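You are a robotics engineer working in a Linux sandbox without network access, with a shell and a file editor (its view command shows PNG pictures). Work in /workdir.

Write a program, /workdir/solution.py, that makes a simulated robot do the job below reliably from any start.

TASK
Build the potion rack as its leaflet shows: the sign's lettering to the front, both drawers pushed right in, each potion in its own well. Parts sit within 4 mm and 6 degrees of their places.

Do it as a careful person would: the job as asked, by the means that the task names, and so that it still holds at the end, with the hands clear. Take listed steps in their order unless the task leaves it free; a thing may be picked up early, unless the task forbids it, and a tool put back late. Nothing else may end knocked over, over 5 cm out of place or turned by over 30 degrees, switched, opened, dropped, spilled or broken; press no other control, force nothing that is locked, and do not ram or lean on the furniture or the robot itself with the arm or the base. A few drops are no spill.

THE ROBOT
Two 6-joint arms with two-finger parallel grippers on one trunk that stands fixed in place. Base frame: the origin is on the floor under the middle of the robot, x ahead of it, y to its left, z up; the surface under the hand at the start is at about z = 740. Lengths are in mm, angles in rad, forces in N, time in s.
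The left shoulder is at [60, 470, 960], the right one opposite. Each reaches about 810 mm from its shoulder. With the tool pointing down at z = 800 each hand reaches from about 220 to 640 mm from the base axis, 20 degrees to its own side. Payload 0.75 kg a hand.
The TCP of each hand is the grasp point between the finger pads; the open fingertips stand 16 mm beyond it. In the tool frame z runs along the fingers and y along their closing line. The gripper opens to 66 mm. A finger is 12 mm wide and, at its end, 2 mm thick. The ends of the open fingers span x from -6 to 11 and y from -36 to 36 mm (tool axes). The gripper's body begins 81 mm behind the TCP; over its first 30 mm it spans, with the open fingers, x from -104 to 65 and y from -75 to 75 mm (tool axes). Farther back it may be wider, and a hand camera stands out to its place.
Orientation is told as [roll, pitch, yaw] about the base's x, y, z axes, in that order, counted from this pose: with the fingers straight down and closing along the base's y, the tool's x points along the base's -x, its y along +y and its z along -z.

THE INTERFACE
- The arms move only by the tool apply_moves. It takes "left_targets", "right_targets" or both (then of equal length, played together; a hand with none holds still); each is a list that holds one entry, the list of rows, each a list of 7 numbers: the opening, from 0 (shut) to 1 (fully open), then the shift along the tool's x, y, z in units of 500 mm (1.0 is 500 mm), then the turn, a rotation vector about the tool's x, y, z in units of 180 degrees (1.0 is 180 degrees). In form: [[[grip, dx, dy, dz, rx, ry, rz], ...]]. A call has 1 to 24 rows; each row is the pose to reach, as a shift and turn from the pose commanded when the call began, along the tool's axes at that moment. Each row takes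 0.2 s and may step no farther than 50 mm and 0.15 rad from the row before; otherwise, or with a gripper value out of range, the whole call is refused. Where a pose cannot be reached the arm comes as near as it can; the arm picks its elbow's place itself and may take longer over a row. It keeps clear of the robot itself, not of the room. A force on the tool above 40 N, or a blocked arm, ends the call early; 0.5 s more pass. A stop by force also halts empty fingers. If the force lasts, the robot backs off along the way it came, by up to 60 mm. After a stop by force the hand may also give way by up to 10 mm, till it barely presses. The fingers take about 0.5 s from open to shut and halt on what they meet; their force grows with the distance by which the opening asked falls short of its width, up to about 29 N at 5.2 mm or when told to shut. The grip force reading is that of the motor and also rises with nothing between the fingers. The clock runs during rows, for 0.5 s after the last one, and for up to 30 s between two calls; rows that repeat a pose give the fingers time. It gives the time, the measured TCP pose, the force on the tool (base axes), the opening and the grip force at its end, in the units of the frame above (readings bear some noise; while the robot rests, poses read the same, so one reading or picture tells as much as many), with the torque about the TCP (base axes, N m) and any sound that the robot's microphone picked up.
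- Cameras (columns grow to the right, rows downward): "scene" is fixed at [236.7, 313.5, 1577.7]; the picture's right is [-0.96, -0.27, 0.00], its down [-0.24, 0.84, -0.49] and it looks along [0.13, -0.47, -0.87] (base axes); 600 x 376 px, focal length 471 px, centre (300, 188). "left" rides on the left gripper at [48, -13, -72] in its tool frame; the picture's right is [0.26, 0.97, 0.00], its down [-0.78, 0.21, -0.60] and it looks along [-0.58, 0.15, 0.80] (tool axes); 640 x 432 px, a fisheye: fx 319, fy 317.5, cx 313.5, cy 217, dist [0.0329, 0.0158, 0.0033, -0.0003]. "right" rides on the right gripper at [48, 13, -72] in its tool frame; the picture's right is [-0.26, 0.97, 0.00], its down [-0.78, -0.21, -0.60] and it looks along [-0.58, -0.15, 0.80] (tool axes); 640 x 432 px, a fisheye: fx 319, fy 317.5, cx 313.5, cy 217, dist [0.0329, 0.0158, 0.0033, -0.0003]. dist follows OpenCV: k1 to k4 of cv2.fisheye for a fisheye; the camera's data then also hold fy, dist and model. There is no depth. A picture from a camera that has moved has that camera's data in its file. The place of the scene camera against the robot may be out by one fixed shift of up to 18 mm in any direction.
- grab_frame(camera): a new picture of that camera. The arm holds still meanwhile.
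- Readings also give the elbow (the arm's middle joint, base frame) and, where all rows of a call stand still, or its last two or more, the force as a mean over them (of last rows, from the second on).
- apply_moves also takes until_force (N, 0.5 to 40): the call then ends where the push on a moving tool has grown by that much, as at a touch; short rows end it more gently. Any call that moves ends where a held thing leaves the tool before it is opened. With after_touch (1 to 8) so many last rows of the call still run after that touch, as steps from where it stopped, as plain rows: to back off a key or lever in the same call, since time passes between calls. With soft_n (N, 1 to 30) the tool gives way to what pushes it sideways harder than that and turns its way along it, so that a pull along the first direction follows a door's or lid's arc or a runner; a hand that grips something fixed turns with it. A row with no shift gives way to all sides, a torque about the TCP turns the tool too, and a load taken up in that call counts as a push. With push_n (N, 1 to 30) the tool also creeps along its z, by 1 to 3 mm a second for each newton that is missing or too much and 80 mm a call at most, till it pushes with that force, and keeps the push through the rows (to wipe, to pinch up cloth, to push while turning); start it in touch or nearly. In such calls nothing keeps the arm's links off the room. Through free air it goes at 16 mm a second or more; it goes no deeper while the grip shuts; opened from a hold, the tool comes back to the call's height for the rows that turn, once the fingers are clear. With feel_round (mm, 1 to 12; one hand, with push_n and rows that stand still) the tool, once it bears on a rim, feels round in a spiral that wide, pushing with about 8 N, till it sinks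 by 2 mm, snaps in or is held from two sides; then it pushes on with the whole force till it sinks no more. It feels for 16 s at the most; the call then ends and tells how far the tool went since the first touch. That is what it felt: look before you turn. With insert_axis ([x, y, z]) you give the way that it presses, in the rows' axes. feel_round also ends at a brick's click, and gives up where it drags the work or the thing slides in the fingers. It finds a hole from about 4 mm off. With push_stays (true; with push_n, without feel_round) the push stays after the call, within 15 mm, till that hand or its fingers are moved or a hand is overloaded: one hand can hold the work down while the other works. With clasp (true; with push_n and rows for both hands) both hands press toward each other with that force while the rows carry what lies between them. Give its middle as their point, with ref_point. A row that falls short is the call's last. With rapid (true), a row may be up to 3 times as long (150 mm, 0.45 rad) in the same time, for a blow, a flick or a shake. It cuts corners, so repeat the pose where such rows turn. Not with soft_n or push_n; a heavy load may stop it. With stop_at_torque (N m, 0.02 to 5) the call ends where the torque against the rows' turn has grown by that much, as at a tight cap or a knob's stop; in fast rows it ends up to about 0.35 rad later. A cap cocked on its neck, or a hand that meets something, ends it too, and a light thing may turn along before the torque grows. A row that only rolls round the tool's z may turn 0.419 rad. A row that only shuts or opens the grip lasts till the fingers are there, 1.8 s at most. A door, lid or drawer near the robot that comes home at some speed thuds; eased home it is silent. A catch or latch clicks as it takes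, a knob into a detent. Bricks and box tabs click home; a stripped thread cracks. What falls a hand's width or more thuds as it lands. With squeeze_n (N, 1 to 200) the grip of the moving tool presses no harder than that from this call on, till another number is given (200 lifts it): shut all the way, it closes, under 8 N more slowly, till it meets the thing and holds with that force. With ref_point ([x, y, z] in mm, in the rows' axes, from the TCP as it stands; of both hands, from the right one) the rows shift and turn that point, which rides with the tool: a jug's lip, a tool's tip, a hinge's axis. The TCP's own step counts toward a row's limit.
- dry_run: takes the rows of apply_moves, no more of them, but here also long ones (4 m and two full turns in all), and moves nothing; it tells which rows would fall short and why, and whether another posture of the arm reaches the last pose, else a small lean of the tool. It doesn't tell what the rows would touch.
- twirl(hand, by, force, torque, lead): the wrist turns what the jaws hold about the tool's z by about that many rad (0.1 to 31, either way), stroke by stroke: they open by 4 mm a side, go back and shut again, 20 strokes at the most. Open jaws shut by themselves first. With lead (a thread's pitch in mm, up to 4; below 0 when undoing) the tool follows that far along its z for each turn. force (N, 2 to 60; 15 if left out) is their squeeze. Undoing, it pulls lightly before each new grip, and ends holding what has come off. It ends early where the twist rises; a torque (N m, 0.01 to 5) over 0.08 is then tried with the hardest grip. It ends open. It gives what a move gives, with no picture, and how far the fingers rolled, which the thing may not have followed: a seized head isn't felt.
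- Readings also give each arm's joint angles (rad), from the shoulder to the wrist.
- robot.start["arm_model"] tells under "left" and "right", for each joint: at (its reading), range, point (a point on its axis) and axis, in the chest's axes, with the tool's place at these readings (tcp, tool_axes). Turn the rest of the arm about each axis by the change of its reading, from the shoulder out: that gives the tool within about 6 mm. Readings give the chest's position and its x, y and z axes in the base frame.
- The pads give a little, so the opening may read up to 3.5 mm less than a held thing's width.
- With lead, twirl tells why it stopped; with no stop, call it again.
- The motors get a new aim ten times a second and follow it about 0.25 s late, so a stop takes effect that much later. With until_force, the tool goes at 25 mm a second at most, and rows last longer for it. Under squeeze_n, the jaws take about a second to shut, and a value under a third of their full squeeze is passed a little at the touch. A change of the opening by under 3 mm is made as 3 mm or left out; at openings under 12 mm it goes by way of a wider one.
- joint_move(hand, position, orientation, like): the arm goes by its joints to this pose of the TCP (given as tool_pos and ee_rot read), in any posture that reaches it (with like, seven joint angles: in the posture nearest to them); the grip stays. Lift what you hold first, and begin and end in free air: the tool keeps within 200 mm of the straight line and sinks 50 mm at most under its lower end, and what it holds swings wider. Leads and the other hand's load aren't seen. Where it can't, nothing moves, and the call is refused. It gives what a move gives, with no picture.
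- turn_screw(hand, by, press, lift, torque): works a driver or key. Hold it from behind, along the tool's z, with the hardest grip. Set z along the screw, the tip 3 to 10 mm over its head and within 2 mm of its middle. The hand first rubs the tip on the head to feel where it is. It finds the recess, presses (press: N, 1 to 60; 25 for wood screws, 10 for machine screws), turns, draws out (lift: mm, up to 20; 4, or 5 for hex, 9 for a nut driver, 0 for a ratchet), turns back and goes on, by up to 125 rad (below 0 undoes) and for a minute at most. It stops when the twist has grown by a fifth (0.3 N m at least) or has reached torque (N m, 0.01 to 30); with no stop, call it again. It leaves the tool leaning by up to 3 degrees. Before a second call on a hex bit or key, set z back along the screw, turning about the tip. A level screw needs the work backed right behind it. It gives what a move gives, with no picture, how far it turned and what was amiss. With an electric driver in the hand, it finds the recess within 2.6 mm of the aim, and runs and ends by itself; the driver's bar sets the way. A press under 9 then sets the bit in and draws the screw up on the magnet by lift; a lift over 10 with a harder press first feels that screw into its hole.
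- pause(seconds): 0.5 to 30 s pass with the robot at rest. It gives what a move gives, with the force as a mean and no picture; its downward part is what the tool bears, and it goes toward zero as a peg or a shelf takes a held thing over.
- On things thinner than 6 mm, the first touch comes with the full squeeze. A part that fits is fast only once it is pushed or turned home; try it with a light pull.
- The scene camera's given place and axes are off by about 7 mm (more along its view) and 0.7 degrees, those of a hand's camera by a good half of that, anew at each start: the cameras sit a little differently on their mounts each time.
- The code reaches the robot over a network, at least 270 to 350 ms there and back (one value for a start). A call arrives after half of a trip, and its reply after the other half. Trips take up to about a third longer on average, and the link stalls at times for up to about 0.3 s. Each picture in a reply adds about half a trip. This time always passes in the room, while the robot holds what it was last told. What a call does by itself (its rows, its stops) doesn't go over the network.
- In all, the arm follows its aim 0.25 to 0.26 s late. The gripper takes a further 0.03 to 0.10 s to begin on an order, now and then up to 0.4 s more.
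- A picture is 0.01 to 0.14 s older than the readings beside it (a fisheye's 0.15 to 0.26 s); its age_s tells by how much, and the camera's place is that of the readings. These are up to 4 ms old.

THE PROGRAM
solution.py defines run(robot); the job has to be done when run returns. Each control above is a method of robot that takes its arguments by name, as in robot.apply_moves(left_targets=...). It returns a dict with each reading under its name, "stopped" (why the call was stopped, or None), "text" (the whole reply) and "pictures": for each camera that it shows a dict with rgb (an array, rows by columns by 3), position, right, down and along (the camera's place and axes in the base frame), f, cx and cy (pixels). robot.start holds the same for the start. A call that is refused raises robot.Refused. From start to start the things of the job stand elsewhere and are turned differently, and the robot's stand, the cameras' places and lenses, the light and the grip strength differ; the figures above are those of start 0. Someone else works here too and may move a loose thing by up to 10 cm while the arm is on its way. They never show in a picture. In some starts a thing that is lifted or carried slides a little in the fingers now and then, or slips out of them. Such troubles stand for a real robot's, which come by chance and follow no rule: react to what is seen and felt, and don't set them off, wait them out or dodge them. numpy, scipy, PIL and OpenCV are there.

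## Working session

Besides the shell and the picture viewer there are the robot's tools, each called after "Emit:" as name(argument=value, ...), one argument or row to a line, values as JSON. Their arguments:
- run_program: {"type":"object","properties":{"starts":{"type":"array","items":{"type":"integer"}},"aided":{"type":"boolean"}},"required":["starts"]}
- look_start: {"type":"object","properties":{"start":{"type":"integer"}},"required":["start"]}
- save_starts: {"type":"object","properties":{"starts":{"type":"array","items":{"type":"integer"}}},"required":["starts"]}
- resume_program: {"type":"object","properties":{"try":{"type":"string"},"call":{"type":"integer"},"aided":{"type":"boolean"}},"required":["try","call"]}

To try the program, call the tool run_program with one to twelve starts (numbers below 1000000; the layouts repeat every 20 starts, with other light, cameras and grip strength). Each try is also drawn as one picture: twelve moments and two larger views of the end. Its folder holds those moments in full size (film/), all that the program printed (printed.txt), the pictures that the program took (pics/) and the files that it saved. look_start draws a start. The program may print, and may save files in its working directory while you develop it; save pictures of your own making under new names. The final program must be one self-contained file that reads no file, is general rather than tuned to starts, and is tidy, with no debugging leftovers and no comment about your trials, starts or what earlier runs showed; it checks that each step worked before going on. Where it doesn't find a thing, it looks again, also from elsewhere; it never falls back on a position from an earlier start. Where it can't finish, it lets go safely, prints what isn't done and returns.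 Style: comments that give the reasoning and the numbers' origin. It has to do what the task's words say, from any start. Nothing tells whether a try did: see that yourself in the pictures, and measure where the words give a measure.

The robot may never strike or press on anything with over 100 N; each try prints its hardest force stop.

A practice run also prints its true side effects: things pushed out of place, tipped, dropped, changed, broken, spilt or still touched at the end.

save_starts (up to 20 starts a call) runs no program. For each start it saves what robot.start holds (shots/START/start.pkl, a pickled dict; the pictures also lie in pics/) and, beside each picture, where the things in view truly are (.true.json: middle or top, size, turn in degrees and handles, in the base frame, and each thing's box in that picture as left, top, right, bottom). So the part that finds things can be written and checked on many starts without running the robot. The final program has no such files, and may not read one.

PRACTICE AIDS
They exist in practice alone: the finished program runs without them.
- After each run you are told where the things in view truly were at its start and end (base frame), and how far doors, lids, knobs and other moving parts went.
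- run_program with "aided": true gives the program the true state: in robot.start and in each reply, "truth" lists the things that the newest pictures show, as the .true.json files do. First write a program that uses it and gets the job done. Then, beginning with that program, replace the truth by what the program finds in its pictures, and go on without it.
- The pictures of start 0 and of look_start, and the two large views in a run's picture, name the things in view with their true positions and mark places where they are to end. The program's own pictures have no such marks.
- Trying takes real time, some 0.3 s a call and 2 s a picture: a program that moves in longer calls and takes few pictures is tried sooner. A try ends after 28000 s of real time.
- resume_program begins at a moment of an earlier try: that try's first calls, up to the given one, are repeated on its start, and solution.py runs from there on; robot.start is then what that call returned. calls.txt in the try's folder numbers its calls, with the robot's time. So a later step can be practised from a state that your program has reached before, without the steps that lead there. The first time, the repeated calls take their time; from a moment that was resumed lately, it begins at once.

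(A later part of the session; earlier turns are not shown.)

```bash
cd /workdir; cat src/a_geom.py src/b_shapes.py
```

```text
import functools
import itertools

import cv2
import numpy as np
from scipy.spatial.transform import Rotation

# ----------------------------------------------------------------------------
# Poses (4 x 4 matrices, mm) and the arms' kinematics
# ----------------------------------------------------------------------------

DEG = np.pi / 180
EX, EY, EZ = np.eye(3)
FINGERS_DOWN = np.diag([-1.0, 1.0, -1.0])  # the tool's axes at roll = pitch = yaw = 0


def rot(vector):
    return cv2.Rodrigues(np.asarray(vector, float))[0]


def rotvec(matrix):
    return Rotation.from_matrix(matrix).as_rotvec()


def pose(at=(0, 0, 0), axes=None):
    result = np.eye(4)
    result[:3, 3] = at
    if axes is not None:
        result[:3, :3] = axes
    return result


def shift(x=0.0, y=0.0, z=0.0):
    return pose((x, y, z))


def turn(axis, degrees):
    return pose(axes=rot(np.asarray(axis) * degrees * DEG))


def inv(a):
    return pose(-a[:3, :3].T @ a[:3, 3], a[:3, :3].T)


def apply(a, points):
    return np.asarray(points) @ a[:3, :3].T + a[:3, 3]


def from_twist(twist):
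    """The pose of a shift (mm) and a rotation vector (rad)."""
    return pose(twist[:3], rot(twist[3:]))


def to_twist(a):
    return np.concatenate([a[:3, 3], rotvec(a[:3, :3])])


def twist_map(frame):
    """Turns a small twist in a frame's axes into the same motion in the axes in which the frame is given."""
    axes = frame[:3, :3]
    return np.block([[axes, np.cross(frame[:3, 3], axes.T).T], [0 * axes, axes]])


def apart(a, b):
    """Distance (mm) and angle (degrees) between two poses."""
    twist = to_twist(inv(a) @ b)
    return np.linalg.norm(twist[:3]), np.linalg.norm(twist[3:]) / DEG


def between(a, b, share):
    """The pose that share of the way along the straight line from a to b."""
    return a @ from_twist(to_twist(inv(a) @ b) * share)


def unit(vectors):
    return vectors / (np.linalg.norm(vectors, axis=-1, keepdims=True) + 1e-12)


def squared_up(axes):
    """The rotation nearest to a matrix of rounded axes."""
    left, _, right = np.linalg.svd(axes)
    return left @ right


# Link lengths as they follow from the joints' points in robot.start["arm_model"].
UPPER_ARM, UPPER_ARM_KINK = np.hypot(300, 60), np.arctan2(60, 300)
FOREARM, HAND = 300.0, 199.8


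class Kinematics:
    """Waist, shoulder, elbow, forearm roll, wrist pitch and wrist roll of one arm."""

    def __init__(self, model, chest):
        self.shoulder = np.asarray(chest, float) + model["point"][1]
        self.hand_sign = np.sign(model["axis"][0][2])  # the left arm is the right one's mirror image
        self.limits = np.delete(np.array(model["range"]), 2, axis=0)  # the third joint is a dummy

    def frames(self, q):
        """The joints' points and axes (6 x 3 each) and the tool's pose."""
        sign = self.hand_sign
        waist = rot(EZ * sign * q[0])
        elbow = self.shoulder + waist @ rot(EY * (q[1] + UPPER_ARM_KINK)) @ EZ * UPPER_ARM
        forearm = waist @ rot(EY * (q[1] + q[2]))
        wrist = elbow + forearm[:, 2] * FOREARM
        rolled = forearm @ rot(EZ * sign * q[3])
        tool = rolled @ rot(EY * q[4]) @ rot(EZ * sign * q[5])
        points = np.array([self.shoulder, self.shoulder, elbow, wrist, wrist, wrist])
        axes = np.array([EZ * sign, waist[:, 1], waist[:, 1], forearm[:, 2] * sign, rolled[:, 1], tool[:, 2] * sign])
        return points, axes, pose(wrist + tool[:, 2] * HAND, tool)

    def tool(self, q):
        return self.frames(q)[2]

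    def jacobian(self, q):
        """The tool's twist, in its own axes, for each joint's turn."""
        points, axes, tool = self.frames(q)
        return np.hstack([np.cross(axes, tool[:3, 3] - points) @ tool[:3, :3], axes @ tool[:3, :3]]).T

    def stretch(self, tools):
        """How far the wrist is from the shoulder; the straight arm gives 606 mm."""
        return np.linalg.norm(tools[..., :3, 3] - HAND * tools[..., :3, 2] - self.shoulder, axis=-1)

    def joints(self, tools):
        """The elbow-up joint angles for one pose or a stack of poses."""
        wrist = tools[..., :3, 3] - HAND * tools[..., :3, 2] - self.shoulder
        heading = np.arctan2(wrist[..., 1], wrist[..., 0])
        cosine = ((wrist ** 2).sum(-1) - UPPER_ARM ** 2 - FOREARM ** 2) / (2 * UPPER_ARM * FOREARM)
        bend = np.arccos(np.clip(cosine, -1, 1))
        lean = (np.arctan2(np.hypot(wrist[..., 0], wrist[..., 1]), wrist[..., 2])
                - np.arctan2(FOREARM * np.sin(bend), UPPER_ARM + FOREARM * np.cos(bend)))
        (ch, sh), (cp, sp) = ((np.cos(angle), np.sin(angle)) for angle in (heading, lean + bend))
        forearm_axes = np.stack([ch * cp, sh * cp, -sp, -sh, ch, 0 * ch, ch * sp, sh * sp, cp], -1)
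        hand = forearm_axes.reshape(*heading.shape, 3, 3) @ tools[..., :3, :3]
        sign = self.hand_sign
        return np.stack([sign * heading, lean - UPPER_ARM_KINK, bend + UPPER_ARM_KINK,
                         sign * np.arctan2(hand[..., 1, 2], hand[..., 0, 2]),
                         np.arccos(np.clip(hand[..., 2, 2], -1, 1)),
                         sign * np.arctan2(hand[..., 2, 1], -hand[..., 2, 0])], -1)
from a_geom import *

# ----------------------------------------------------------------------------
# Shapes of the kit and of the gripper, built from convex solids
# ----------------------------------------------------------------------------

# Colours of faces that look up and of upright ones, as the hand cameras show them in neutral
# light. Slots and wells are drawn as flat patches of their own, darker colour.
COLOURS = {
    "board": ((200, 155, 95), (110, 75, 38)),
    "plinth": ((205, 140, 100), (100, 48, 24)),
    "slot": ((62, 32, 20), (62, 32, 20)),
    "green": ((75, 125, 90), (40, 72, 45)),
    "wood": ((230, 195, 135), (145, 105, 60)),
    "hole": ((75, 50, 25), (75, 50, 25)),
    "well": ((135, 103, 62), (135, 103, 62)),
    "purple": ((125, 80, 175), (66, 36, 88)),
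    "sign": ((80, 70, 72), (50, 36, 30)),
    "label": ((200, 165, 95), (165, 125, 65)),
    "cork": ((205, 155, 105), (130, 88, 50)),
    "red potion": ((200, 45, 35), (140, 25, 15)),
    "yellow potion": ((225, 180, 25), (160, 118, 10)),
    "green potion": ((55, 150, 55), (35, 95, 25)),
    "blue potion": ((60, 100, 200), (38, 58, 120)),
    "black": ((45, 42, 40), (35, 32, 30)),
}
MATERIAL = {name: index for index, name in enumerate(COLOURS)}
PATCH = 0.02  # thickness of a flat patch: it only has to win against the face under it


def box(x, y, z, material):
    """A solid is two rings of corners, joined point by point, and a material."""
    ring = [(x[0], y[0]), (x[1], y[0]), (x[1], y[1]), (x[0], y[1])]
    return [(*p, z[0]) for p in ring], [(*p, z[1]) for p in ring], material


def about(middle, width):
    return middle - width / 2, middle + width / 2


def cone(radii, z, material, at=(0, 0), corners=20, phase=0.0):
    angles = (np.arange(corners) + phase) * 2 * np.pi / corners
    ring = np.stack([np.cos(angles), np.sin(angles), 0 * angles], 1)
    return ring * radii[0] + (*at, z[0]), ring * radii[1] + (*at, z[1]), material


def moved(where, solid):
    return apply(where, solid[0]), apply(where, solid[1]), solid[2]


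class Shape:
    """A rigid thing: its faces' planes, for rays and clearances, and sample points along its edges.

    Rough solids hide what lies behind them and are kept clear of, but their edges are not measured.
    """

    def __init__(self, solids, rough=(), spacing=3.0):
        planes, first, materials, corners, edges, wires = [], [], [], [], [], []
        for index, (lower, upper, material) in enumerate([*solids, *rough]):
            count, start = len(lower), len(corners)
            points = np.vstack([lower, upper]).astype(float)
            faces = [list(range(count)), list(range(count, 2 * count))]
            faces += [[k, (k + 1) % count, count + (k + 1) % count, count + k] for k in range(count)]
            first.append(len(planes))
            materials.append(MATERIAL[material])
            corners.extend(points)
            bordering = {}
            for face in faces:
                middle = points[face].mean(0)
                normal = unit(np.cross(points[face] - middle, np.roll(points[face], -1, 0) - middle).sum(0))
                normal *= np.sign(normal @ (middle - points.mean(0)))
                planes.append([*normal, -normal @ middle])
                for pair in zip(face, face[1:] + face[:1]):
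                    bordering.setdefault(tuple(sorted(pair)), []).append(normal)
            for (a, b), normals in bordering.items():
                length = np.linalg.norm(points[a] - points[b])
                wires.extend(np.linspace(points[a], points[b], int(length / 7) + 2))
                samples = int(min(length / spacing, 10 + length / (3 * spacing)) + 0.5) if index < len(solids) else 0
                edges += [(start + a, start + b, (k + 0.5) / samples, index, *normals[0], *normals[1])
                          for k in range(samples)]
        self.planes, self.first = np.array(planes), np.array(first)
        self.materials, self.corners = np.array(materials), np.array(corners)
        self.wires = np.array(wires)[np.unique(np.round(np.array(wires) / 3), axis=0, return_index=True)[1]]
        self.is_rough = np.arange(len(first)) >= len(solids)
        self.low, self.high = self.corners.min(0), self.corners.max(0)
        self.middle, self.radius = (self.low + self.high) / 2, np.linalg.norm(self.high - self.low) / 2
        edges = np.array(edges).reshape(-1, 10)
        self._set_edges(edges)
        self._set_edges(edges[self._showing(edges[:, 3].astype(int))])

    def _set_edges(self, edges):
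        self.edges = edges
        a, b = self.corners[edges[:, 0].astype(int)], self.corners[edges[:, 1].astype(int)]
        self.points, self.tangents = a + (b - a) * edges[:, 2:3], unit(b - a)
        self.normals = edges[:, 4:7], edges[:, 7:10]

    def _showing(self, owners):
        """Drops the seams where two solids of one material merge into a flat face."""
        first, second = self.normals
        filled = np.ones(len(owners), int)
        for a, b in (1, 1), (1, -1), (-1, 1):
            inside = self.gaps(self.points + 0.004 * (a * first + b * second)) < 0
            filled += (inside & (self.materials == self.materials[owners, None])).any(1)
        return filled % 2 == 1

    def gaps(self, points):
        """Each point's distance from each solid (never overrated); below 0 inside it."""
        return np.maximum.reduceat(points @ self.planes[:, :3].T + self.planes[:, 3], self.first, axis=1)

    def cast(self, origin, rays):
        """The depth at which each ray enters the shape, the solid and the face's normal there."""
        slope = rays.astype(np.float32) @ self.planes[:, :3].T.astype(np.float32)
        slope[slope == 0] = 1e-9
        depth = -(self.planes[:, :3] @ origin + self.planes[:, 3]).astype(np.float32) / slope
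        entries = np.where(slope < 0, depth, -np.inf)
        enter = np.maximum.reduceat(entries, self.first, axis=1)
        leave = np.minimum.reduceat(np.where(slope > 0, depth, np.inf), self.first, axis=1)
        enter[(enter > leave) | (enter < 0)] = np.inf
        solid = enter.argmin(1)
        nearest = enter[np.arange(len(rays)), solid]
        return nearest, solid, self.planes[(entries == nearest[:, None]).argmax(1), :3]


# All of the kit's measures were taken from close hand-camera pictures. Every part is described
# as it stands in the finished rack: x to the back, y to the left, z up from its lowest face.

PLAY = 0.8  # by so much slots, holes and wells are wider than what goes into them
PLATE = 8.0  # thickness of the sides and the divider
PLINTH_TOP = 20.0
SIDE_Y, WELL_Y = 66.0, 28.0
WELL_FLOOR = 5.0  # the wood left under a well


def plinth_solids(top=PLINTH_TOP, side_y=SIDE_Y, width=PLATE + PLAY, slot0=-30.4, slot1=40.4, mid0=-35.4, mid1=9.4,
                  rib0=23.0, rib1=28.0, rib_y=58.0):
    patch = top, top + PATCH
    return [box((-80, 80), (-95, 95), (0, top), "plinth"),
            box((rib0, rib1), (-rib_y, rib_y), (top, 30), "plinth"),
            box((mid0, mid1), about(0, width), patch, "slot"),
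            *(box((slot0, slot1), about(y, width), patch, "slot") for y in (-side_y, side_y))]


def side_solids(tab0=-36.0, tab1=34.0, foot=14.0, low=50.0, high=92.0, step=-12.0, post=32.0, peg0=-35.0, peg1=9.0,
                peg=14.0, peg_h=12.0, fork=44.0, fork_w=6.8, fork_z=152.0, plate=PLATE):
    y = about(0, plate)
    return [box((tab0, tab1), y, (0, foot), "green"),
            box((-56, step), y, (foot, low), "green"),
            box((step, post), y, (foot, high), "green"),
            box((post, 56), y, (foot, fork_z), "green"),
            box(about(peg0, peg), y, (low, low + peg_h), "green"),
            box(about(peg1, peg), y, (high, high + peg_h), "green"),
            box((post, fork - fork_w / 2), y, (fork_z, 164), "green"),
            box((fork + fork_w / 2, 56), y, (fork_z, 164), "green")]


def divider_solids(tab0=-22.0, tab1=22.0, foot=14.0, top=49.0, plate=PLATE):
    y = about(0, plate)
    return [box((tab0, tab1), y, (0, foot), "green"), box((-35, 35), y, (foot, top), "green")]


def tread_solids(hole_y=SIDE_Y, hole_l=14.8, hole_w=8.8, well_y=WELL_Y, well_r=11.8):
    patch = 14, 14 + PATCH
    return [box((-21, 21), (-83, 83), (0, 14), "wood"),
            *(box(about(0, hole_l), about(y, hole_w), patch, "hole") for y in (-hole_y, hole_y)),
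            *(cone((well_r, well_r), patch, "well", (0, y), 12) for y in (-well_y, well_y))]


def sign_solids():
    """The top is half an ellipse. Two notches straddle the sides' posts."""
    angles = np.linspace(0, np.pi, 11)
    outline = [(88, 8), *zip(88 * np.cos(angles), 25.5 + 14.5 * np.sin(angles)), (-88, 8)]
    notch = about(SIDE_Y, PLATE + PLAY)
    return [([(-3, y, z) for y, z in outline], [(3, y, z) for y, z in outline], "sign"),
            *(box((-3, 3), y, (0, 8), "sign") for y in ((-88, -notch[1]), (-notch[0], notch[0]), (notch[1], 88))),
            box((-3 - PATCH, -3), (-55, 55), (5, 32), "label")]


def drawer_solids(back=42.0, half=28.2, wall=3.0, rim=31.0, front0=-30.0, front1=-25.0, front_y=28.2, front_z=34.0,
                  knob=-43.0, neck=-36.0, knob_r=6.0, neck_r=3.3, knob_z=18.0, floor=3.0):
    forward = shift(z=knob_z) @ turn(EY, 90)
    return [box((front1, back), (-half, wall - half), (0, rim), "wood"),
            box((front1, back), (half - wall, half), (0, rim), "wood"),
            box((back - wall, back), (wall - half, half - wall), (0, rim), "wood"),
            box((front0, front1), (-front_y, front_y), (0, front_z), "purple"),
            moved(forward, cone((knob_r, knob_r), (knob, neck), "wood", corners=14)),
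            moved(forward, cone((neck_r, neck_r), (neck, front0), "wood", corners=12)),
            box((front1, back - wall), (wall - half, half - wall), (0, floor), "well")]


def potion_solids(name, body=11.0, belly=28.0, r1=9.3, z1=33.0, neck=4.8, z2=37.5, z3=44.0, cork=4.6):
    return [cone((body, body), (0, belly), name), cone((body, r1), (belly, z1), name),
            cone((r1, neck), (z1, z2), name), cone((neck, neck), (z2, z3), name, corners=10),
            cone((cork, cork), (z3, 50), "cork", corners=10)]


def board_solids(thick=8.0, x0=-175.0, x1=125.0, y0=-330.0, y1=330.0):
    """The board, with the rails that hold the upright parts and the stops at the plinth's corners."""
    rails = [box(about(x + gap, 5), about(y, length), (0, height), "wood")
             for x, y, length, height, half in ((30, 244, 80, 12, 7), (90, 256, 80, 12, 7), (93, -222, 180, 12, 6))
             for gap in (-half, half)]
    rails += [box(about(60, 52), about(148 + gap, 5), (0, 12), "wood") for gap in (-7, 7)]
    stops = [box(about(x * 73, 28), about(y * 88, 28), (0, 8), "wood") for x in (-1, 1) for y in (-1, 1)]
    return [box((x0, x1), (y0, y1), (-thick, 0), "board")], rails + stops


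def surroundings_solids():
    """Room that is left alone, in the rack's frame: the bench, the leaflet's place and a towel's."""
    leaflet = [box((back, 420), (-480, 480), (z, z), "wood")[0] for back, z in ((140, -9), (280, 270))]
    return [box((-260, 420), (-700, 700), (-60, -9), "wood"), (*leaflet, "wood"), box((40, 240), (-640, -345), (-9, 70), "wood")]


def stand_solids():
    """The robot's own stand, from the chest, as dry runs tell it (175 mm ahead, 127 below), with 8 mm to spare."""
    return [box((-400, 183), (-800, 800), (-300, -119), "black")]


def finger_solids(a0=-0.6, a1=9.3, tip=16.0, i0=-0.3, o0=1.3, b0=-13.2, b1=16.8, i1=3.1, o1=15.9, side=1):
    """One finger in the tool's frame with the gripper shut: the measured wedge and the rough rest."""
    def ring(x, y, z):
        return [(a, side * b, c) for a, b, c in box(x, y, (z, z), "black")[0]]

    end, middle = ring((a0, a1), (i0, o0), tip), ring((b0, b1), (i1, o1), -20)
    knuckle = ring((-27, 27), (5, 27), -50)
    return [(end, middle, "black")], [(middle, knuckle, "black"),
                                      (ring((-31, 33), (5, 29), -50), ring((-31, 33), (5, 29), -81), "black")]


def palm_solids(hand_sign):
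    """Crossbar, wrist, the large camera block and the small camera, in the tool's frame."""
    return [box((-36, 26), (-75, 75), (-112, -81), "black"),
            box((-36, 32), (-30, 30), (-225, -112), "black"),
            box((-106, -36), (-34, 34), (-138, -86), "black"),
            box((26, 66), about(13 * hand_sign, 26), (-98, -70), "black")]
```

```bash
cd /workdir; cat src/c_vision.py
```

```text
from b_shapes import *

# ----------------------------------------------------------------------------
# Fitting the shapes to pictures
# ----------------------------------------------------------------------------


def spread(mm, degrees, frame=np.eye(4)):
    """The covariance of a twist from its standard deviations along and about the axes of a frame."""
    effect = twist_map(frame) * np.concatenate([np.ones(3) * mm, np.ones(3) * degrees * DEG])
    return effect @ effect.T


class Body:
    """A frame that rides on its parent (or stands in the base frame), perhaps with a shape.

    doubt is the covariance of its pose, as a twist in its own axes; None holds it fixed.
    """

    def __init__(self, name, local, shape=None, parent=None, doubt=None):
        self.name, self.local, self.shape, self.parent, self.doubt = name, local, shape, parent, doubt

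    @property
    def pose(self):
        return self.local if self.parent is None else self.parent.pose @ self.local

    def put(self, where, parent, doubt):
        self.local = where if parent is None else inv(parent.pose) @ where
        self.parent, self.doubt = parent, doubt

    def chain(self):
        return [self] + ([] if self.parent is None else self.parent.chain())


def camera_pose(picture):
    return pose(picture["position"], squared_up(np.column_stack([picture[axis] for axis in ("right", "down", "along")])))


def tones(rgb):
    """Log brightness and two log colour ratios: light and colour cast only shift them."""
    red, green, blue = np.moveaxis(np.log(np.asarray(rgb, np.float32) + 10), -1, 0)
    return np.stack([(red + green + blue) / 3, red - green, green - blue], -1)


GAMMA = 1.5  # with this exponent, tabs and their slots measure the same from both sides
TONES = tones(list(COLOURS.values()))  # material, (facing up, upright), tone
TONE_SPREAD = np.array([[0.22, 0.07, 0.10], [0.38, 0.13, 0.20]])  # upright faces take on the colours round them
TONE_SLACK = np.array([2.2 if "potion" in name else 1.5 if name in ("slot", "hole", "well", "purple") else 1.0
                       for name in COLOURS])


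def expected_tones(materials, upward):
    share = np.clip(upward, 0, 1)[:, None]
    mean = TONES[materials, 0] * share + TONES[materials, 1] * (1 - share)
    return mean, (TONE_SPREAD[0] * share + TONE_SPREAD[1] * (1 - share)) * TONE_SLACK[materials, None]


def likeness(tone, mean, deviation):
    """1 for the expected colour, falling off slowly enough to forgive shadows and gloss."""
    return 1 / (1 + (((tone - mean) / deviation) ** 2).sum(-1) / 9) ** 2


class View:
    """One picture with its lens and the body of its camera (x right, y down, z along)."""

    def __init__(self, picture, camera, cast=(0, 0, 0)):
        self.camera, self.cast = camera, np.array(cast, float)
        # The lens blurs light, not grey values: edges are only unbiased with the gamma undone.
        self.light = cv2.GaussianBlur(np.asarray(picture["rgb"], np.float32) ** GAMMA, (0, 0), 0.6)
        self.rgb = self.light ** (1 / GAMMA)
        self.focal = np.array([picture["f"], picture.get("fy", picture["f"])])
        self.centre = np.array([picture["cx"], picture["cy"]])
        self.bend = np.array([1, *picture["dist"]]) if picture.get("model") == "fisheye" else None
        self.size = np.array(self.rgb.shape[1::-1])

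    def _radius(self, angle):
        if self.bend is None:
            return np.tan(np.minimum(angle, 1.5))
        return angle * np.polyval(self.bend[::-1], angle ** 2)

    def project(self, points):
        """Pixels of points that are given in the camera's frame."""
        off_axis = np.hypot(points[..., 0], points[..., 1]) + 1e-9
        scale = self._radius(np.arctan2(off_axis, points[..., 2])) / off_axis
        return points[..., :2] * scale[..., None] * self.focal + self.centre

    def pixels(self, points):
        return self.project(apply(inv(self.camera.pose), points))

    def rays(self, pixels):
        """Unit rays through pixels, in the base frame."""
        flat = (pixels - self.centre) / self.focal
        radius = np.linalg.norm(flat, axis=-1, keepdims=True) + 1e-9
        angles = np.linspace(0, 1.45, 600)
        angle = np.interp(radius, self._radius(angles), angles)
        return np.concatenate([flat / radius * np.sin(angle), np.cos(angle)], -1) @ self.camera.pose[:3, :3].T

    def shows(self, pixels, border=4):
        """The fisheye's corners are black beyond 1.13 focal lengths from the centre."""
        inside = ((pixels > border) & (pixels < self.size - 1 - border)).all(-1)
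        return inside & (np.linalg.norm((pixels - self.centre) / self.focal, axis=-1) < 1.11)

    def sample(self, pixels):
        grid = np.asarray(pixels, np.float32).reshape(-1, pixels.shape[-2], 2)
        colours = cv2.remap(self.light, grid, None, cv2.INTER_LINEAR, borderMode=cv2.BORDER_REPLICATE)
        return colours.reshape(*pixels.shape[:-1], 3)

    def render(self, bodies, pixels):
        """What the model shows at pixels: depth, body, material, upward part of the normal, roughness."""
        rays, eye = self.rays(pixels), self.camera.pose[:3, 3]
        depth, upward = np.full(len(rays), np.inf), np.zeros(len(rays))
        owner, material, rough = np.full(len(rays), -1), np.full(len(rays), -1), np.zeros(len(rays), bool)
        for index, body in enumerate(bodies):
            where, shape = body.pose, body.shape
            to_middle = apply(where, shape.middle) - eye
            slack = to_middle @ to_middle - shape.radius ** 2
            near = np.flatnonzero(rays @ to_middle > (np.sqrt(slack) if slack > 0 else -np.inf))
            if len(near):
                reach, solid, normal = shape.cast(apply(inv(where), eye), rays[near] @ where[:3, :3])
                nearer = reach < depth[near]
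                near, solid = near[nearer], solid[nearer]
                depth[near], owner[near], upward[near] = reach[nearer], index, normal[nearer] @ where[2, :3]
                material[near], rough[near] = shape.materials[solid], shape.is_rough[solid]
        return depth, owner, material, upward, rough


class Edges:
    """The model's edge points that a view should show, and the colours expected on their two sides."""

    BESIDE = 2.0  # px: far enough from an edge to be clear of its blur

    def __init__(self, view, bodies, measured):
        self.view, self.bodies = view, bodies
        eye = view.camera.pose[:3, 3]
        found = []
        for index, body in enumerate(bodies):
            if body in measured:
                shape, where = body.shape, body.pose
                to_eye = apply(inv(where), eye) - shape.points
                first, second = ((normal * to_eye).sum(1) > 0 for normal in shape.normals)
                crease = (shape.normals[0] * shape.normals[1]).sum(1) < 0.6
                keep = np.flatnonzero((first != second) | (first & crease))
                found.append(np.column_stack([np.full(len(keep), index), keep, apply(where, shape.points[keep]),
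                                              shape.tangents[keep] @ where[:3, :3].T]))
        found = np.vstack(found)
        pixels = view.pixels(found[:, 2:5])
        along = view.pixels(found[:, 2:5] + 0.1 * found[:, 5:]) - pixels
        # Points closer together than a pixel, or off the picture, tell nothing.
        keep = view.shows(pixels) & (np.linalg.norm(along, axis=1) > 0.03)
        found, pixels, along = found[keep], pixels[keep], unit(along[keep])
        across = along[:, ::-1] * (1, -1)

        offsets = np.array([-self.BESIDE - 0.6, -0.25, 0.25, self.BESIDE + 0.6])
        beside = pixels + offsets[:, None, None] * across
        depth, _, material, upward, rough = (a.reshape(4, -1) for a in view.render(bodies, beside.reshape(-1, 2)))
        mean, deviation = (a.reshape(4, -1, 3) for a in expected_tones(material.ravel(), upward.ravel()))
        known = material >= 0
        mean[~known] = 0
        # An edge counts where it is in plain sight, has some contrast, and no second edge runs close by.
        step = np.linalg.norm((mean[2] - mean[1]) / TONE_SPREAD[0], axis=1)
        other = np.linalg.norm((mean[[0, 3]] - mean[[1, 2]]) / TONE_SPREAD[0], axis=2).max(0)
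        distance = np.linalg.norm(found[:, 2:5] - eye, axis=1)
        keep = (depth[1:3].max(0) > distance - 1.5) & ~rough.any(0) & (step > 1) & (other < 0.5 * step)
        keep &= np.abs(depth[1:3] - distance).min(0) < 6
        self.owner, self.index = found[keep, 0].astype(int), found[keep, 1].astype(int)
        self.pixels, self.along, self.across = pixels[keep], along[keep], across[keep]
        self.mean, self.deviation, self.known = mean[::3, keep], deviation[::3, keep], known[::3, keep]
        self.material, self.upward, self.contrast = material[::3, keep], upward[::3, keep], step[keep]
        # The shapes are good to about 0.25 mm, which is more than a pixel for what is near the lens.
        self.slack = np.hypot(1, 0.25 * view.focal[0] / distance[keep])

    def points(self):
        points = np.zeros((len(self.owner), 3))
        for index in np.unique(self.owner):
            body, mine = self.bodies[index], self.owner == index
            points[mine] = apply(body.pose, body.shape.points[self.index[mine]])
        return points

    def offsets(self):
        """How far across the edge each point has moved since it was first projected, in px."""
        return ((self.view.pixels(self.points()) - self.pixels) * self.across).sum(1)

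    def jacobian(self, unknowns):
        """The offsets' change with the twists of the unknown bodies."""
        points, view = self.points(), self.view
        gradient = ((view.pixels(points + 0.01 * np.eye(3)[:, None]) - view.pixels(points)) * self.across).sum(2).T * 100
        result = np.zeros((len(points), 6 * len(unknowns)))
        for column, unknown in enumerate(unknowns):
            carries = np.array([unknown in body.chain() for body in self.bodies])[self.owner]
            sign = carries[:, None] - float(unknown in view.camera.chain())
            where = unknown.pose
            twist = np.hstack([gradient @ where[:3, :3], np.cross(points - where[:3, 3], gradient) @ where[:3, :3]])
            result[:, 6 * column:6 * column + 6] = sign * twist
        return result

    def search(self, reach):
        """Scores every half pixel within reach of each point as the place of its edge."""
        pad = int(2 * self.BESIDE)
        steps = np.arange(-2 * reach - pad, 2 * reach + pad + 1) / 2
        line = self.pixels[:, None] + steps[:, None] * self.across[:, None]
        colours = sum(self.view.sample(line + k * self.along[:, None]) for k in (-1.2, 0, 1.2)) / 3
        tone = tones(colours ** (1 / GAMMA)) - self.view.cast
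        sides = tone[:, :-2 * pad], tone[:, 2 * pad:]
        score = 1.0
        for own, other in (0, 1), (1, 0):
            # Against an unknown background, any colour will do but the thing's own.
            fits = likeness(sides[own], self.mean[own][:, None], self.deviation[own][:, None])
            differs = 1 - 0.8 * likeness(sides[own], sides[other], 2 * TONE_SPREAD[0])
            score = score * np.where(self.known[own][:, None], fits, differs)
        seen, wanted = (sides[1] - sides[0]) / TONE_SPREAD[0], (self.mean[1] - self.mean[0]) / TONE_SPREAD[0]
        agree = np.clip((unit(seen) * unit(wanted)[:, None]).sum(2), 0, 1)
        strength = (seen ** 2).sum(2)
        score = np.sqrt(score) * np.where(self.known.all(0)[:, None], agree, 1) * strength / (strength + 0.5)

        # The edge itself is where the colour changes fastest.
        change = colours[:, pad + 2:2 - pad] - colours[:, pad - 2:-pad - 2]
        slope = np.linalg.norm(change, axis=2)
        before, here, after = slope[:, :-2], slope[:, 1:-1], slope[:, 2:]
        peak = (here > before) & (here >= after) & self.view.shows(line[:, pad + 1:-pad - 1])
        self.places = steps[pad + 1:-pad - 1] + 0.25 * (after - before) / np.maximum(2 * here - before - after, 1e-6)
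        self.scores = np.where(peak, score[:, 1:-1], 0)
        self.sides = [side[:, 1:-1] for side in sides]

    def match(self, offsets, blur):
        """The best candidate near each offset: its place, its weight and its index."""
        blur = np.maximum(blur, 0.75 * self.slack)[:, None]
        weight = self.scores * np.exp(-0.5 * np.minimum(((self.places - offsets[:, None]) / blur) ** 2, 50))
        best = weight.argmax(1)
        rows = np.arange(len(best))
        return self.places[rows, best], weight[rows, best] / (weight[rows, best] + 0.15), best

    def worth(self, blur):
        """A table of what it is worth to move each point by each half-pixel step."""
        kernel = np.exp(-0.5 * (np.arange(-int(6 * blur), int(6 * blur) + 1) / (2 * blur)) ** 2)
        return np.log1p(np.minimum(cv2.filter2D(self.scores, -1, kernel[None], borderType=cv2.BORDER_CONSTANT), 1) / 0.3)

    def balance(self):
        """Learns the picture's brightness and colour cast from the faces beside well-matched edges."""
        _, weight, best = self.match(self.offsets(), 1.0)
        seen = np.stack([side[np.arange(len(best)), best] for side in self.sides])
        use = self.known & (self.upward > 0.7) & (weight > 0.4) & (TONE_SLACK[self.material] == 1)
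        use &= self.material != MATERIAL["black"]
        if use.sum() > 30:
            self.view.cast += np.median((seen - self.mean)[use], axis=0)


class Fit:
    """Moves the doubtful bodies until the model's edges lie on those of the pictures."""

    NOISE = 1.0  # px; neighbouring points err alike, so this is several times one point's scatter

    def __init__(self, views, bodies, measured):
        self.views, self.bodies, self.measured = views, bodies, measured
        chains = [link for body in [*measured, *(view.camera for view in views)] for link in body.chain()]
        self.unknowns = [body for body in dict.fromkeys(chains) if body.doubt is not None]
        self.priors = [body.local.copy() for body in self.unknowns]
        size = 6 * len(self.unknowns)
        self.prior_doubt = np.zeros((size, size))
        for k, body in enumerate(self.unknowns):
            self.prior_doubt[6 * k:6 * k + 6, 6 * k:6 * k + 6] = body.doubt + spread(1e-3, 1e-3)
        self.prior_weight = np.linalg.inv(self.prior_doubt)
        self.doubt = self.prior_doubt
        self.random = np.random.default_rng(0)

    def run(self):
        reach = self._look(self.prior_doubt)
        if reach > 5:
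            self._explore(self.prior_doubt, reach)
            self._look(reach=max(6, reach // 3))
            self._explore(self.prior_doubt / 9, max(6, reach // 3))
        self._settle(3.0, 2.0, 1.5, 1.0)
        for edges in self.edges:
            edges.balance()
        self._look(reach=5)
        self._settle(1.5, 1.0, 0.8, 0.7)
        self.results = [body.local.copy() for body in self.unknowns]
        return self

    def restore(self, poses):
        """Puts the bodies back to self.priors or to self.results."""
        for body, local in zip(self.unknowns, poses):
            body.local = local.copy()

    def _departure(self):
        return np.concatenate([to_twist(inv(prior) @ body.local) for body, prior in zip(self.unknowns, self.priors)])

    def _move(self, step):
        for k, body in enumerate(self.unknowns):
            body.local = body.local @ from_twist(step[6 * k:6 * k + 6])

    def _look(self, doubt=None, reach=None):
        self.edges = [Edges(view, self.bodies, self.measured) for view in self.views]
        self.edges = [edges for edges in self.edges if len(edges.owner)]
        if reach is None:
            jacobians = [edges.jacobian(self.unknowns) for edges in self.edges]
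            wander = np.concatenate([np.sqrt(((j @ doubt) * j).sum(1)) for j in jacobians] + [[1.0]])
            reach = int(np.clip(3 * np.percentile(wander, 90), 5, 60))
        for edges in self.edges:
            edges.search(reach)
        return reach

    def _explore(self, doubt, reach):
        """Cross-entropy search, which does not get caught on the nearest edge as the fine fit would."""
        if not self.edges:
            return
        jacobian = np.vstack([edges.jacobian(self.unknowns) for edges in self.edges])
        rows = np.unique(np.linspace(0, len(jacobian) - 1, 500).astype(int))
        jacobian, departure = jacobian[rows], self._departure()
        mean = np.zeros(len(doubt))
        for blur in np.geomspace(max(reach / 8, 1.5), 1.2, 4):
            table = np.vstack([edges.worth(blur) for edges in self.edges])[rows]
            table[:, [0, -1]] = 0
            for _ in range(3):
                steps = mean + self.random.standard_normal((700, len(mean))) @ np.linalg.cholesky(doubt).T
                columns = np.clip(2 * steps @ jacobian.T + table.shape[1] / 2, 0, table.shape[1] - 1).astype(int)
                total = departure + steps
                value = table[np.arange(len(rows)), columns].sum(1) - ((total @ self.prior_weight) * total).sum(1)
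                best = steps[np.argsort(-value)[:50]]
                doubt = 0.75 * (best - mean).T @ (best - mean) / len(best) + 0.2 * doubt
                mean = best.mean(0)
        self._move(mean)

    def _settle(self, *blurs):
        for blur in blurs:
            normal, pull = self.prior_weight.copy(), -self.prior_weight @ self._departure()
            for edges in self.edges:
                offsets, jacobian = edges.offsets(), edges.jacobian(self.unknowns)
                places, weight, _ = edges.match(offsets, blur)
                weighted = jacobian.T * weight / (self.NOISE * edges.slack) ** 2
                normal += weighted @ jacobian
                pull += weighted @ (places - offsets)
            self.doubt = np.linalg.inv(normal)
            self._move(self.doubt @ pull)

    def support(self, *bodies):
        """How many of these bodies' edge points should show, and the share that was found. Faint ones count less."""
        expected = found = 0.0
        for edges in self.edges:
            mine = np.isin(edges.owner, [self.bodies.index(body) for body in bodies if body in self.bodies])
            weight = mine * np.minimum(edges.contrast / 4, 1) ** 2
            expected += weight.sum()
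            found += weight @ (edges.match(edges.offsets(), 0.8)[1] > 0.45)
        return round(expected), found / max(expected, 1)

    def doubt_of(self, body):
        k = 6 * self.unknowns.index(body)
        return self.doubt[k:k + 6, k:k + 6]

    def confirms(self, body):
        """A part in place has two thirds of its edge points or more; chance gives a quarter."""
        count, share = self.support(body)
        return count >= 10 and share > 0.45
```

```bash
cd /workdir; cat src/d_arm.py src/e_bench.py
```

```text
from c_vision import *

# ----------------------------------------------------------------------------
# One arm: where its hand truly is, and how to bring it somewhere
# ----------------------------------------------------------------------------

OPENING = 66.0
FINGER_SHAPES = {side: Shape(*finger_solids(side=side), spacing=1.5) for side in (-1, 1)}


class Mishap(Exception):
    """A step didn't go as planned. The job then takes stock and tries again."""


class PoseError:
    """A Kalman filter for the difference between the hand's true pose and the one read from the motors.

    Its state: the joints' offsets (6), their give under the arm's weight (6), a shift of the shoulder (3)
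    and a twist of the hand (6) that holds only near the posture of the last look.
    """

    PRIOR = np.concatenate([np.array([1.2, 1.5, 1.5, 3, 3, 3, 0, 2, 2, 3, 3, 3]) * DEG, [6, 6, 4],
                            [2, 2, 2], [0.5 * DEG] * 3]) ** 2
    NEAR = 0.5  # rad: over such a change of posture the local twist is forgotten

    def __init__(self, kinematics):
        self.kinematics = kinematics
        self.state, self.doubt, self.last = np.zeros(21), np.diag(self.PRIOR), np.zeros(6)

    def _levers(self, q):
        """The hand's lever about each joint against gravity, in arm lengths."""
        points, axes, tool = self.kinematics.frames(q)
        return (np.cross(apply(tool, (-15, 0, -110)) - points, -EZ) * axes).sum(1) / (600, 600, 400, 200, 200, 200)

    def _kept(self, q):
        return np.concatenate([np.ones(15), np.full(6, np.exp(-0.5 * ((q - self.last) ** 2).sum() / self.NEAR ** 2))])

    def true_pose(self, q):
        state = self.state * self._kept(q)
        return (shift(*state[12:15]) @ self.kinematics.tool(q + state[:6] + state[6:12] * self._levers(q))
                @ from_twist(state[15:]))

    def joints_for(self, tool):
        """The joint readings at which the hand truly has this pose."""
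        q = self.last
        for _ in range(4):
            state = self.state * self._kept(q)
            q = (self.kinematics.joints(shift(*-state[12:15]) @ tool @ inv(from_twist(state[15:])))
                 - state[:6] - state[6:12] * self._levers(q))
        return q

    def _spread(self, q):
        kept, jacobian = self._kept(q), self.kinematics.jacobian(q + self.state[:6])
        doubt = self.doubt * np.outer(kept, kept) + np.diag(self.PRIOR * (1 - kept ** 2))
        doubt[15:, 15:] += spread(0.5, 0.12)  # the readings' noise
        shoulder = np.vstack([self.kinematics.tool(q)[:3, :3].T, np.zeros((3, 3))])
        return doubt, np.hstack([jacobian, jacobian * self._levers(q), shoulder, np.eye(6)])

    def unsettle(self, q):
        """Allows for the joints' backlash, about a degree each, which a push on the hand can take up."""
        effect = self.kinematics.jacobian(q) * DEG
        self.state, self.doubt, self.last = self.state * self._kept(q), self._spread(q)[0], q
        self.doubt[15:, 15:] += effect @ effect.T

    def doubt_at(self, q):
        doubt, effect = self._spread(q)
        return effect @ doubt @ effect.T

    def learn(self, q, tool, tool_doubt):
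        """Takes in the outcome of a fit that began from true_pose(q) and doubt_at(q)."""
        doubt, effect = self._spread(q)
        before = effect @ doubt @ effect.T
        gain = doubt @ effect.T @ np.linalg.inv(before)
        self.state, self.last = self.state * self._kept(q), q
        for _ in range(3):
            self.state = self.state + gain @ to_twist(inv(self.true_pose(q)) @ tool)
        self.doubt = doubt - gain @ (before - tool_doubt) @ gain.T


class Arm:
    # Measured in free air, for each joint, in rad: the command leads the reading by LEAD_UP while the angle
    # grows and by LEAD_DOWN while it shrinks. The shoulder's large figure is the arm's weight at 480 mm.
    LEAD_UP = np.array([3, -3.5, 4, 4, 6, 3.5]) / 1000
    LEAD_DOWN = np.array([-3, -40, -14, -3, -6, -4]) / 1000
    STIFFNESS = np.array([120, 165, 180, 70, 120, 20]) * 1000.0  # N mm / rad, from pressing on the board

    def __init__(self, robot, name):
        self.robot, self.name = robot, name
        self.kinematics = Kinematics(robot.start["arm_model"][name], robot.start["chest position"])
        self.error = PoseError(self.kinematics)
        self.hand = Body(name + " hand", np.eye(4), Shape([], palm_solids(self.kinematics.hand_sign)))
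        self.fingers = [Body(name + " finger", np.eye(4), FINGER_SHAPES[side], self.hand) for side in (-1, 1)]
        self.note(robot.start)
        self.camera = Body(name + " camera", inv(self.read) @ camera_pose(robot.start["pictures"][name]), None, self.hand)
        self.opening, self.held, self.grasp = OPENING, None, None
        self.heading, self.trim = np.zeros(6), np.zeros((2, 6))
        self.aim, self.aim_is_exact = self.read, False

    @property
    def bodies(self):
        return [self.hand, *self.fingers]

    def note(self, reply):
        axes = Rotation.from_euler("xyz", reply[self.name + "_ee_rot"]).as_matrix() @ FINGERS_DOWN
        self.read = pose(reply[self.name + "_tool_pos"], axes)
        self.q = self.kinematics.joints(self.read)
        self.width, self.force = reply[self.name + "_width"], np.array(reply[self.name + "_wrist_force"])
        self.hand.local = self.error.true_pose(self.q)
        self.set_fingers(self.width)

    def set_fingers(self, width):
        for side, finger in zip((-1, 1), self.fingers):
            finger.local = shift(y=side * width / 2)

    def _lead(self, q):
        """What the command must be ahead of the reading to get the joints through their friction."""
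        lever = np.linalg.norm((self.kinematics.tool(q)[:3, 3] - self.kinematics.shoulder)[:2])
        down = self.LEAD_DOWN * (1, 0.25 + 0.75 * lever / 480, 1, 1, 1, 1) + self.trim[0]
        return down + (self.LEAD_UP + self.trim[1] - down) * (self.heading + 1) / 2

    def _send(self, aims):
        """Plays the aims as rows, 24 to a call."""
        while aims:
            rows = [[self.opening / OPENING, *(to_twist(inv(self.aim) @ aim) / (500, 500, 500, np.pi, np.pi, np.pi)).tolist()]
                    for aim in aims[:24]]
            reply = self.robot.apply_moves(**{self.name + "_targets": [rows]})
            self.note(reply)
            if reply["stopped"] or "out of reach" in reply["text"]:
                self.aim, self.aim_is_exact = self.read, False
                raise Mishap(f"the {self.name} arm stopped short: {reply['stopped'] or 'out of reach'}")
            self.aim, aims = aims[:24][-1], aims[24:]

    def resync(self):
        """Rows count from the commanded pose, which isn't told; a joint move on the spot sets it. Needs free air."""
        if not self.aim_is_exact:
            aim = self.kinematics.tool(self.q + self._lead(self.q))
            angles = Rotation.from_matrix(aim[:3, :3] @ FINGERS_DOWN).as_euler("xyz")
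            try:
                self.note(self.robot.joint_move(hand=self.name, position=aim[:3, 3].tolist(), orientation=angles.tolist(),
                                                like=np.insert(self.q, 2, 0).tolist()))
                self.aim, self.aim_is_exact = aim, True
            except self.robot.Refused:
                pass  # the leads' trim makes up for it until the next chance

    def play(self, postures, force=None, rest=1):
        """Goes through the postures, one to a row. With force (N, base frame) it leans on what is in its way."""
        aims, previous = [], self.q
        for q in postures:
            if force is None:
                self.heading = np.clip(self.heading + (q - previous) / 0.002, -1, 1)
            previous, lead = q, self._lead(q)
            if force is not None:
                lead = lead + self.kinematics.jacobian(q)[:3].T @ (force @ self.kinematics.tool(q)[:3, :3]) / self.STIFFNESS
            aim, last = self.kinematics.tool(q + lead), (aims or [self.aim])[-1]
            steps = int(max(np.divide(apart(last, aim), (45, 8)))) + 1  # a row may step 50 mm and 8.6 degrees
            aims += [between(last, aim, (k + 1) / steps) for k in range(steps)]
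        self._send(aims + aims[-1:] * rest)

    def line(self, target, step=20.0):
        """Postures along the straight line to a true pose, step mm (or a third as many degrees) apart."""
        steps = int(max(np.divide(apart(self.hand.pose, target), (step, step / 3)))) + 1
        return [self.error.joints_for(between(self.hand.pose, target, (k + 1) / steps)) for k in range(steps)]

    def move(self, target, step=20.0):
        """A straight move through free air; what it misses by trims the leads."""
        postures = self.line(target, step)
        self.play(postures)
        miss = np.clip(postures[-1] - self.q, -0.015, 0.015)
        self.trim = np.clip(self.trim + miss * (0.35 + 0.2 * np.outer((-1, 1), self.heading)), -0.025, 0.025)

    def settle(self, target, mm=1.0, degrees=0.6, tries=5):
        for _ in range(tries):
            if max(np.divide(apart(self.hand.pose, target), (mm, degrees))) < 1:
                break
            self.move(target)

    def give(self, direction):
        """How far the fingertips yield to a push along a direction, in mm/N."""
        levers = self.kinematics.jacobian(self.q)[:3].T @ (direction @ self.read[:3, :3])
        return (levers ** 2 / self.STIFFNESS).sum()

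    def grip(self, opening):
        self.opening = opening
        self._send([self.aim] * 3)
from d_arm import *

# ----------------------------------------------------------------------------
# What stands on the bench, and looking at it
# ----------------------------------------------------------------------------

SHAPES = {"side": Shape(side_solids()), "divider": Shape(divider_solids()), "tread": Shape(tread_solids()),
          "sign": Shape(sign_solids()), "drawer": Shape(drawer_solids()), "plinth": Shape(plinth_solids()),
          "board": Shape(*board_solids()), "surroundings": Shape([], surroundings_solids()),
          "stand": Shape([], stand_solids()),
          **{name: Shape(potion_solids(name), spacing=2.5) for name in COLOURS if "potion" in name}}


class Part(Body):
    """A part of the kit. drift is how far it may stray between two looks, as a covariance."""

    def __init__(self, name):
        super().__init__(name, np.eye(4), SHAPES[name])
        self.kind, self.drift, self.place = name.split()[-1], None, None

    def lay(self, where, mm, degrees):
        """It lies on something level, so its height and tilt are known best."""
        level = inv(where) @ shift(*apply(where, self.shape.middle))
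        self.put(where, None, spread((mm, mm, mm / 3), (degrees / 3, degrees / 3, degrees), level))
        self.drift = spread((0.25, 0.25, 0.05), (0.1, 0.1, 0.25), level)

    def relabel(self, twin):
        """Takes as its frame another one in which it looks the same."""
        self.local = self.local @ twin
        effect = twist_map(inv(twin))
        self.doubt, self.drift = effect @ self.doubt @ effect.T, effect @ self.drift @ effect.T

    def keep_to_place(self):
        """A part that has been built in can only be within its play; that makes it a landmark, too."""
        home, play = self.place.plinth.pose @ self.place.local, self.place.play
        stray = np.clip(to_twist(inv(home) @ self.pose), -play, play)
        self.put(home @ from_twist(stray), None, np.diag(play / 2.5) ** 2)

    def attach(self, hand, tool, pinch):
        """Between flat pads it can slide and turn, but hardly tilt."""
        self.local, self.parent = inv(tool), hand
        self.doubt = spread((2, 0.5, 2), (1.5, 3, 1.5), tool @ shift(*pinch))
        self.drift = spread((1, 0.2, 1), (0.6, 2, 0.6), tool @ shift(*pinch))


class Bench:
    def __init__(self, robot):
        self.robot = robot
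        self.arms = [Arm(robot, "left"), Arm(robot, "right")]
        self.casts = {}
        # The plinth is the anchor: all other poses, the hands' too, are measured against it.
        self.plinth = Body("plinth", np.eye(4), SHAPES["plinth"])
        self.board = Body("board", np.eye(4), SHAPES["board"], self.plinth)
        self.surroundings = Body("surroundings", np.eye(4), SHAPES["surroundings"], self.plinth)
        self.stand = Body("stand", shift(*robot.start["chest position"]), SHAPES["stand"])
        self.parts = []

    def other(self, arm):
        return self.arms[1 - self.arms.index(arm)]

    def obstacles(self, but=None):
        return [body for body in [*self.things, self.surroundings, self.stand] if body is not but]

    @property
    def things(self):
        return [self.board, self.plinth, *self.parts]

    @property
    def landmarks(self):
        return [self.board, self.plinth, *(part for part in self.parts if part.place)]

    @property
    def bodies(self):
        return self.things + [body for arm in self.arms for body in arm.bodies]

    def calibrate_camera(self, arm, picture):
        """The fingers' outlines tell how the camera sits on its mount."""
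        arm.camera.doubt = spread(2.5, 0.3)
        Fit([View(picture, arm.camera)], arm.fingers, arm.fingers).run()
        arm.camera.doubt = None

    def view(self, arm, picture=None):
        if picture is None:
            picture = self.robot.grab_frame(camera=arm.name)["pictures"][arm.name]
        return View(picture, arm.camera, self.casts.get(arm, np.zeros(3)))

    def fit(self, arm, view):
        """Fits the hand, the board (loose by 1 mm against the plinth) and all parts to a picture of that hand."""
        self.board.local, self.board.doubt = np.eye(4), spread((0.7, 0.7, 0), (0, 0, 0.3))
        arm.hand.local, arm.hand.doubt = arm.error.true_pose(arm.q), arm.error.doubt_at(arm.q)
        fit = Fit([view], self.bodies, self.things).run()
        arm.hand.doubt = None
        return fit

    def keep(self, arm, fit):
        arm.error.learn(arm.q, arm.hand.local, fit.doubt_of(arm.hand))
        self.casts[arm] = fit.views[0].cast
        for part in self.parts:
            part.doubt = fit.doubt_of(part) + part.drift
            if part.place:
                part.keep_to_place()

    def look(self, arm, part=None):
        """Takes a picture and learns from it. Tells whether it shows the part about where it was expected."""
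        view = self.view(arm)
        fit = self.fit(arm, view)
        count, share = fit.support(*self.landmarks)
        if count >= 15 and share < 0.75:
            fit.restore(fit.priors)
            arm.error.unsettle(arm.q)
            wider = self.fit(arm, view)
            if wider.support(*self.landmarks)[1] > share:
                fit = wider
            fit.restore(fit.results)
        if part and not fit.confirms(part):
            before, doubt = fit.priors[fit.unknowns.index(part)], part.doubt
            part.local, part.doubt = before, 16 * part.drift + spread(3, 3, shift(*part.shape.middle))
            if Fit([view], self.bodies, [part]).run().confirms(part):
                part.doubt = 4 * part.drift + spread(1, 1)
                fit = self.fit(arm, view)
            else:
                part.local, part.doubt = before, doubt
                return False
        self.keep(arm, fit)
        return True
```

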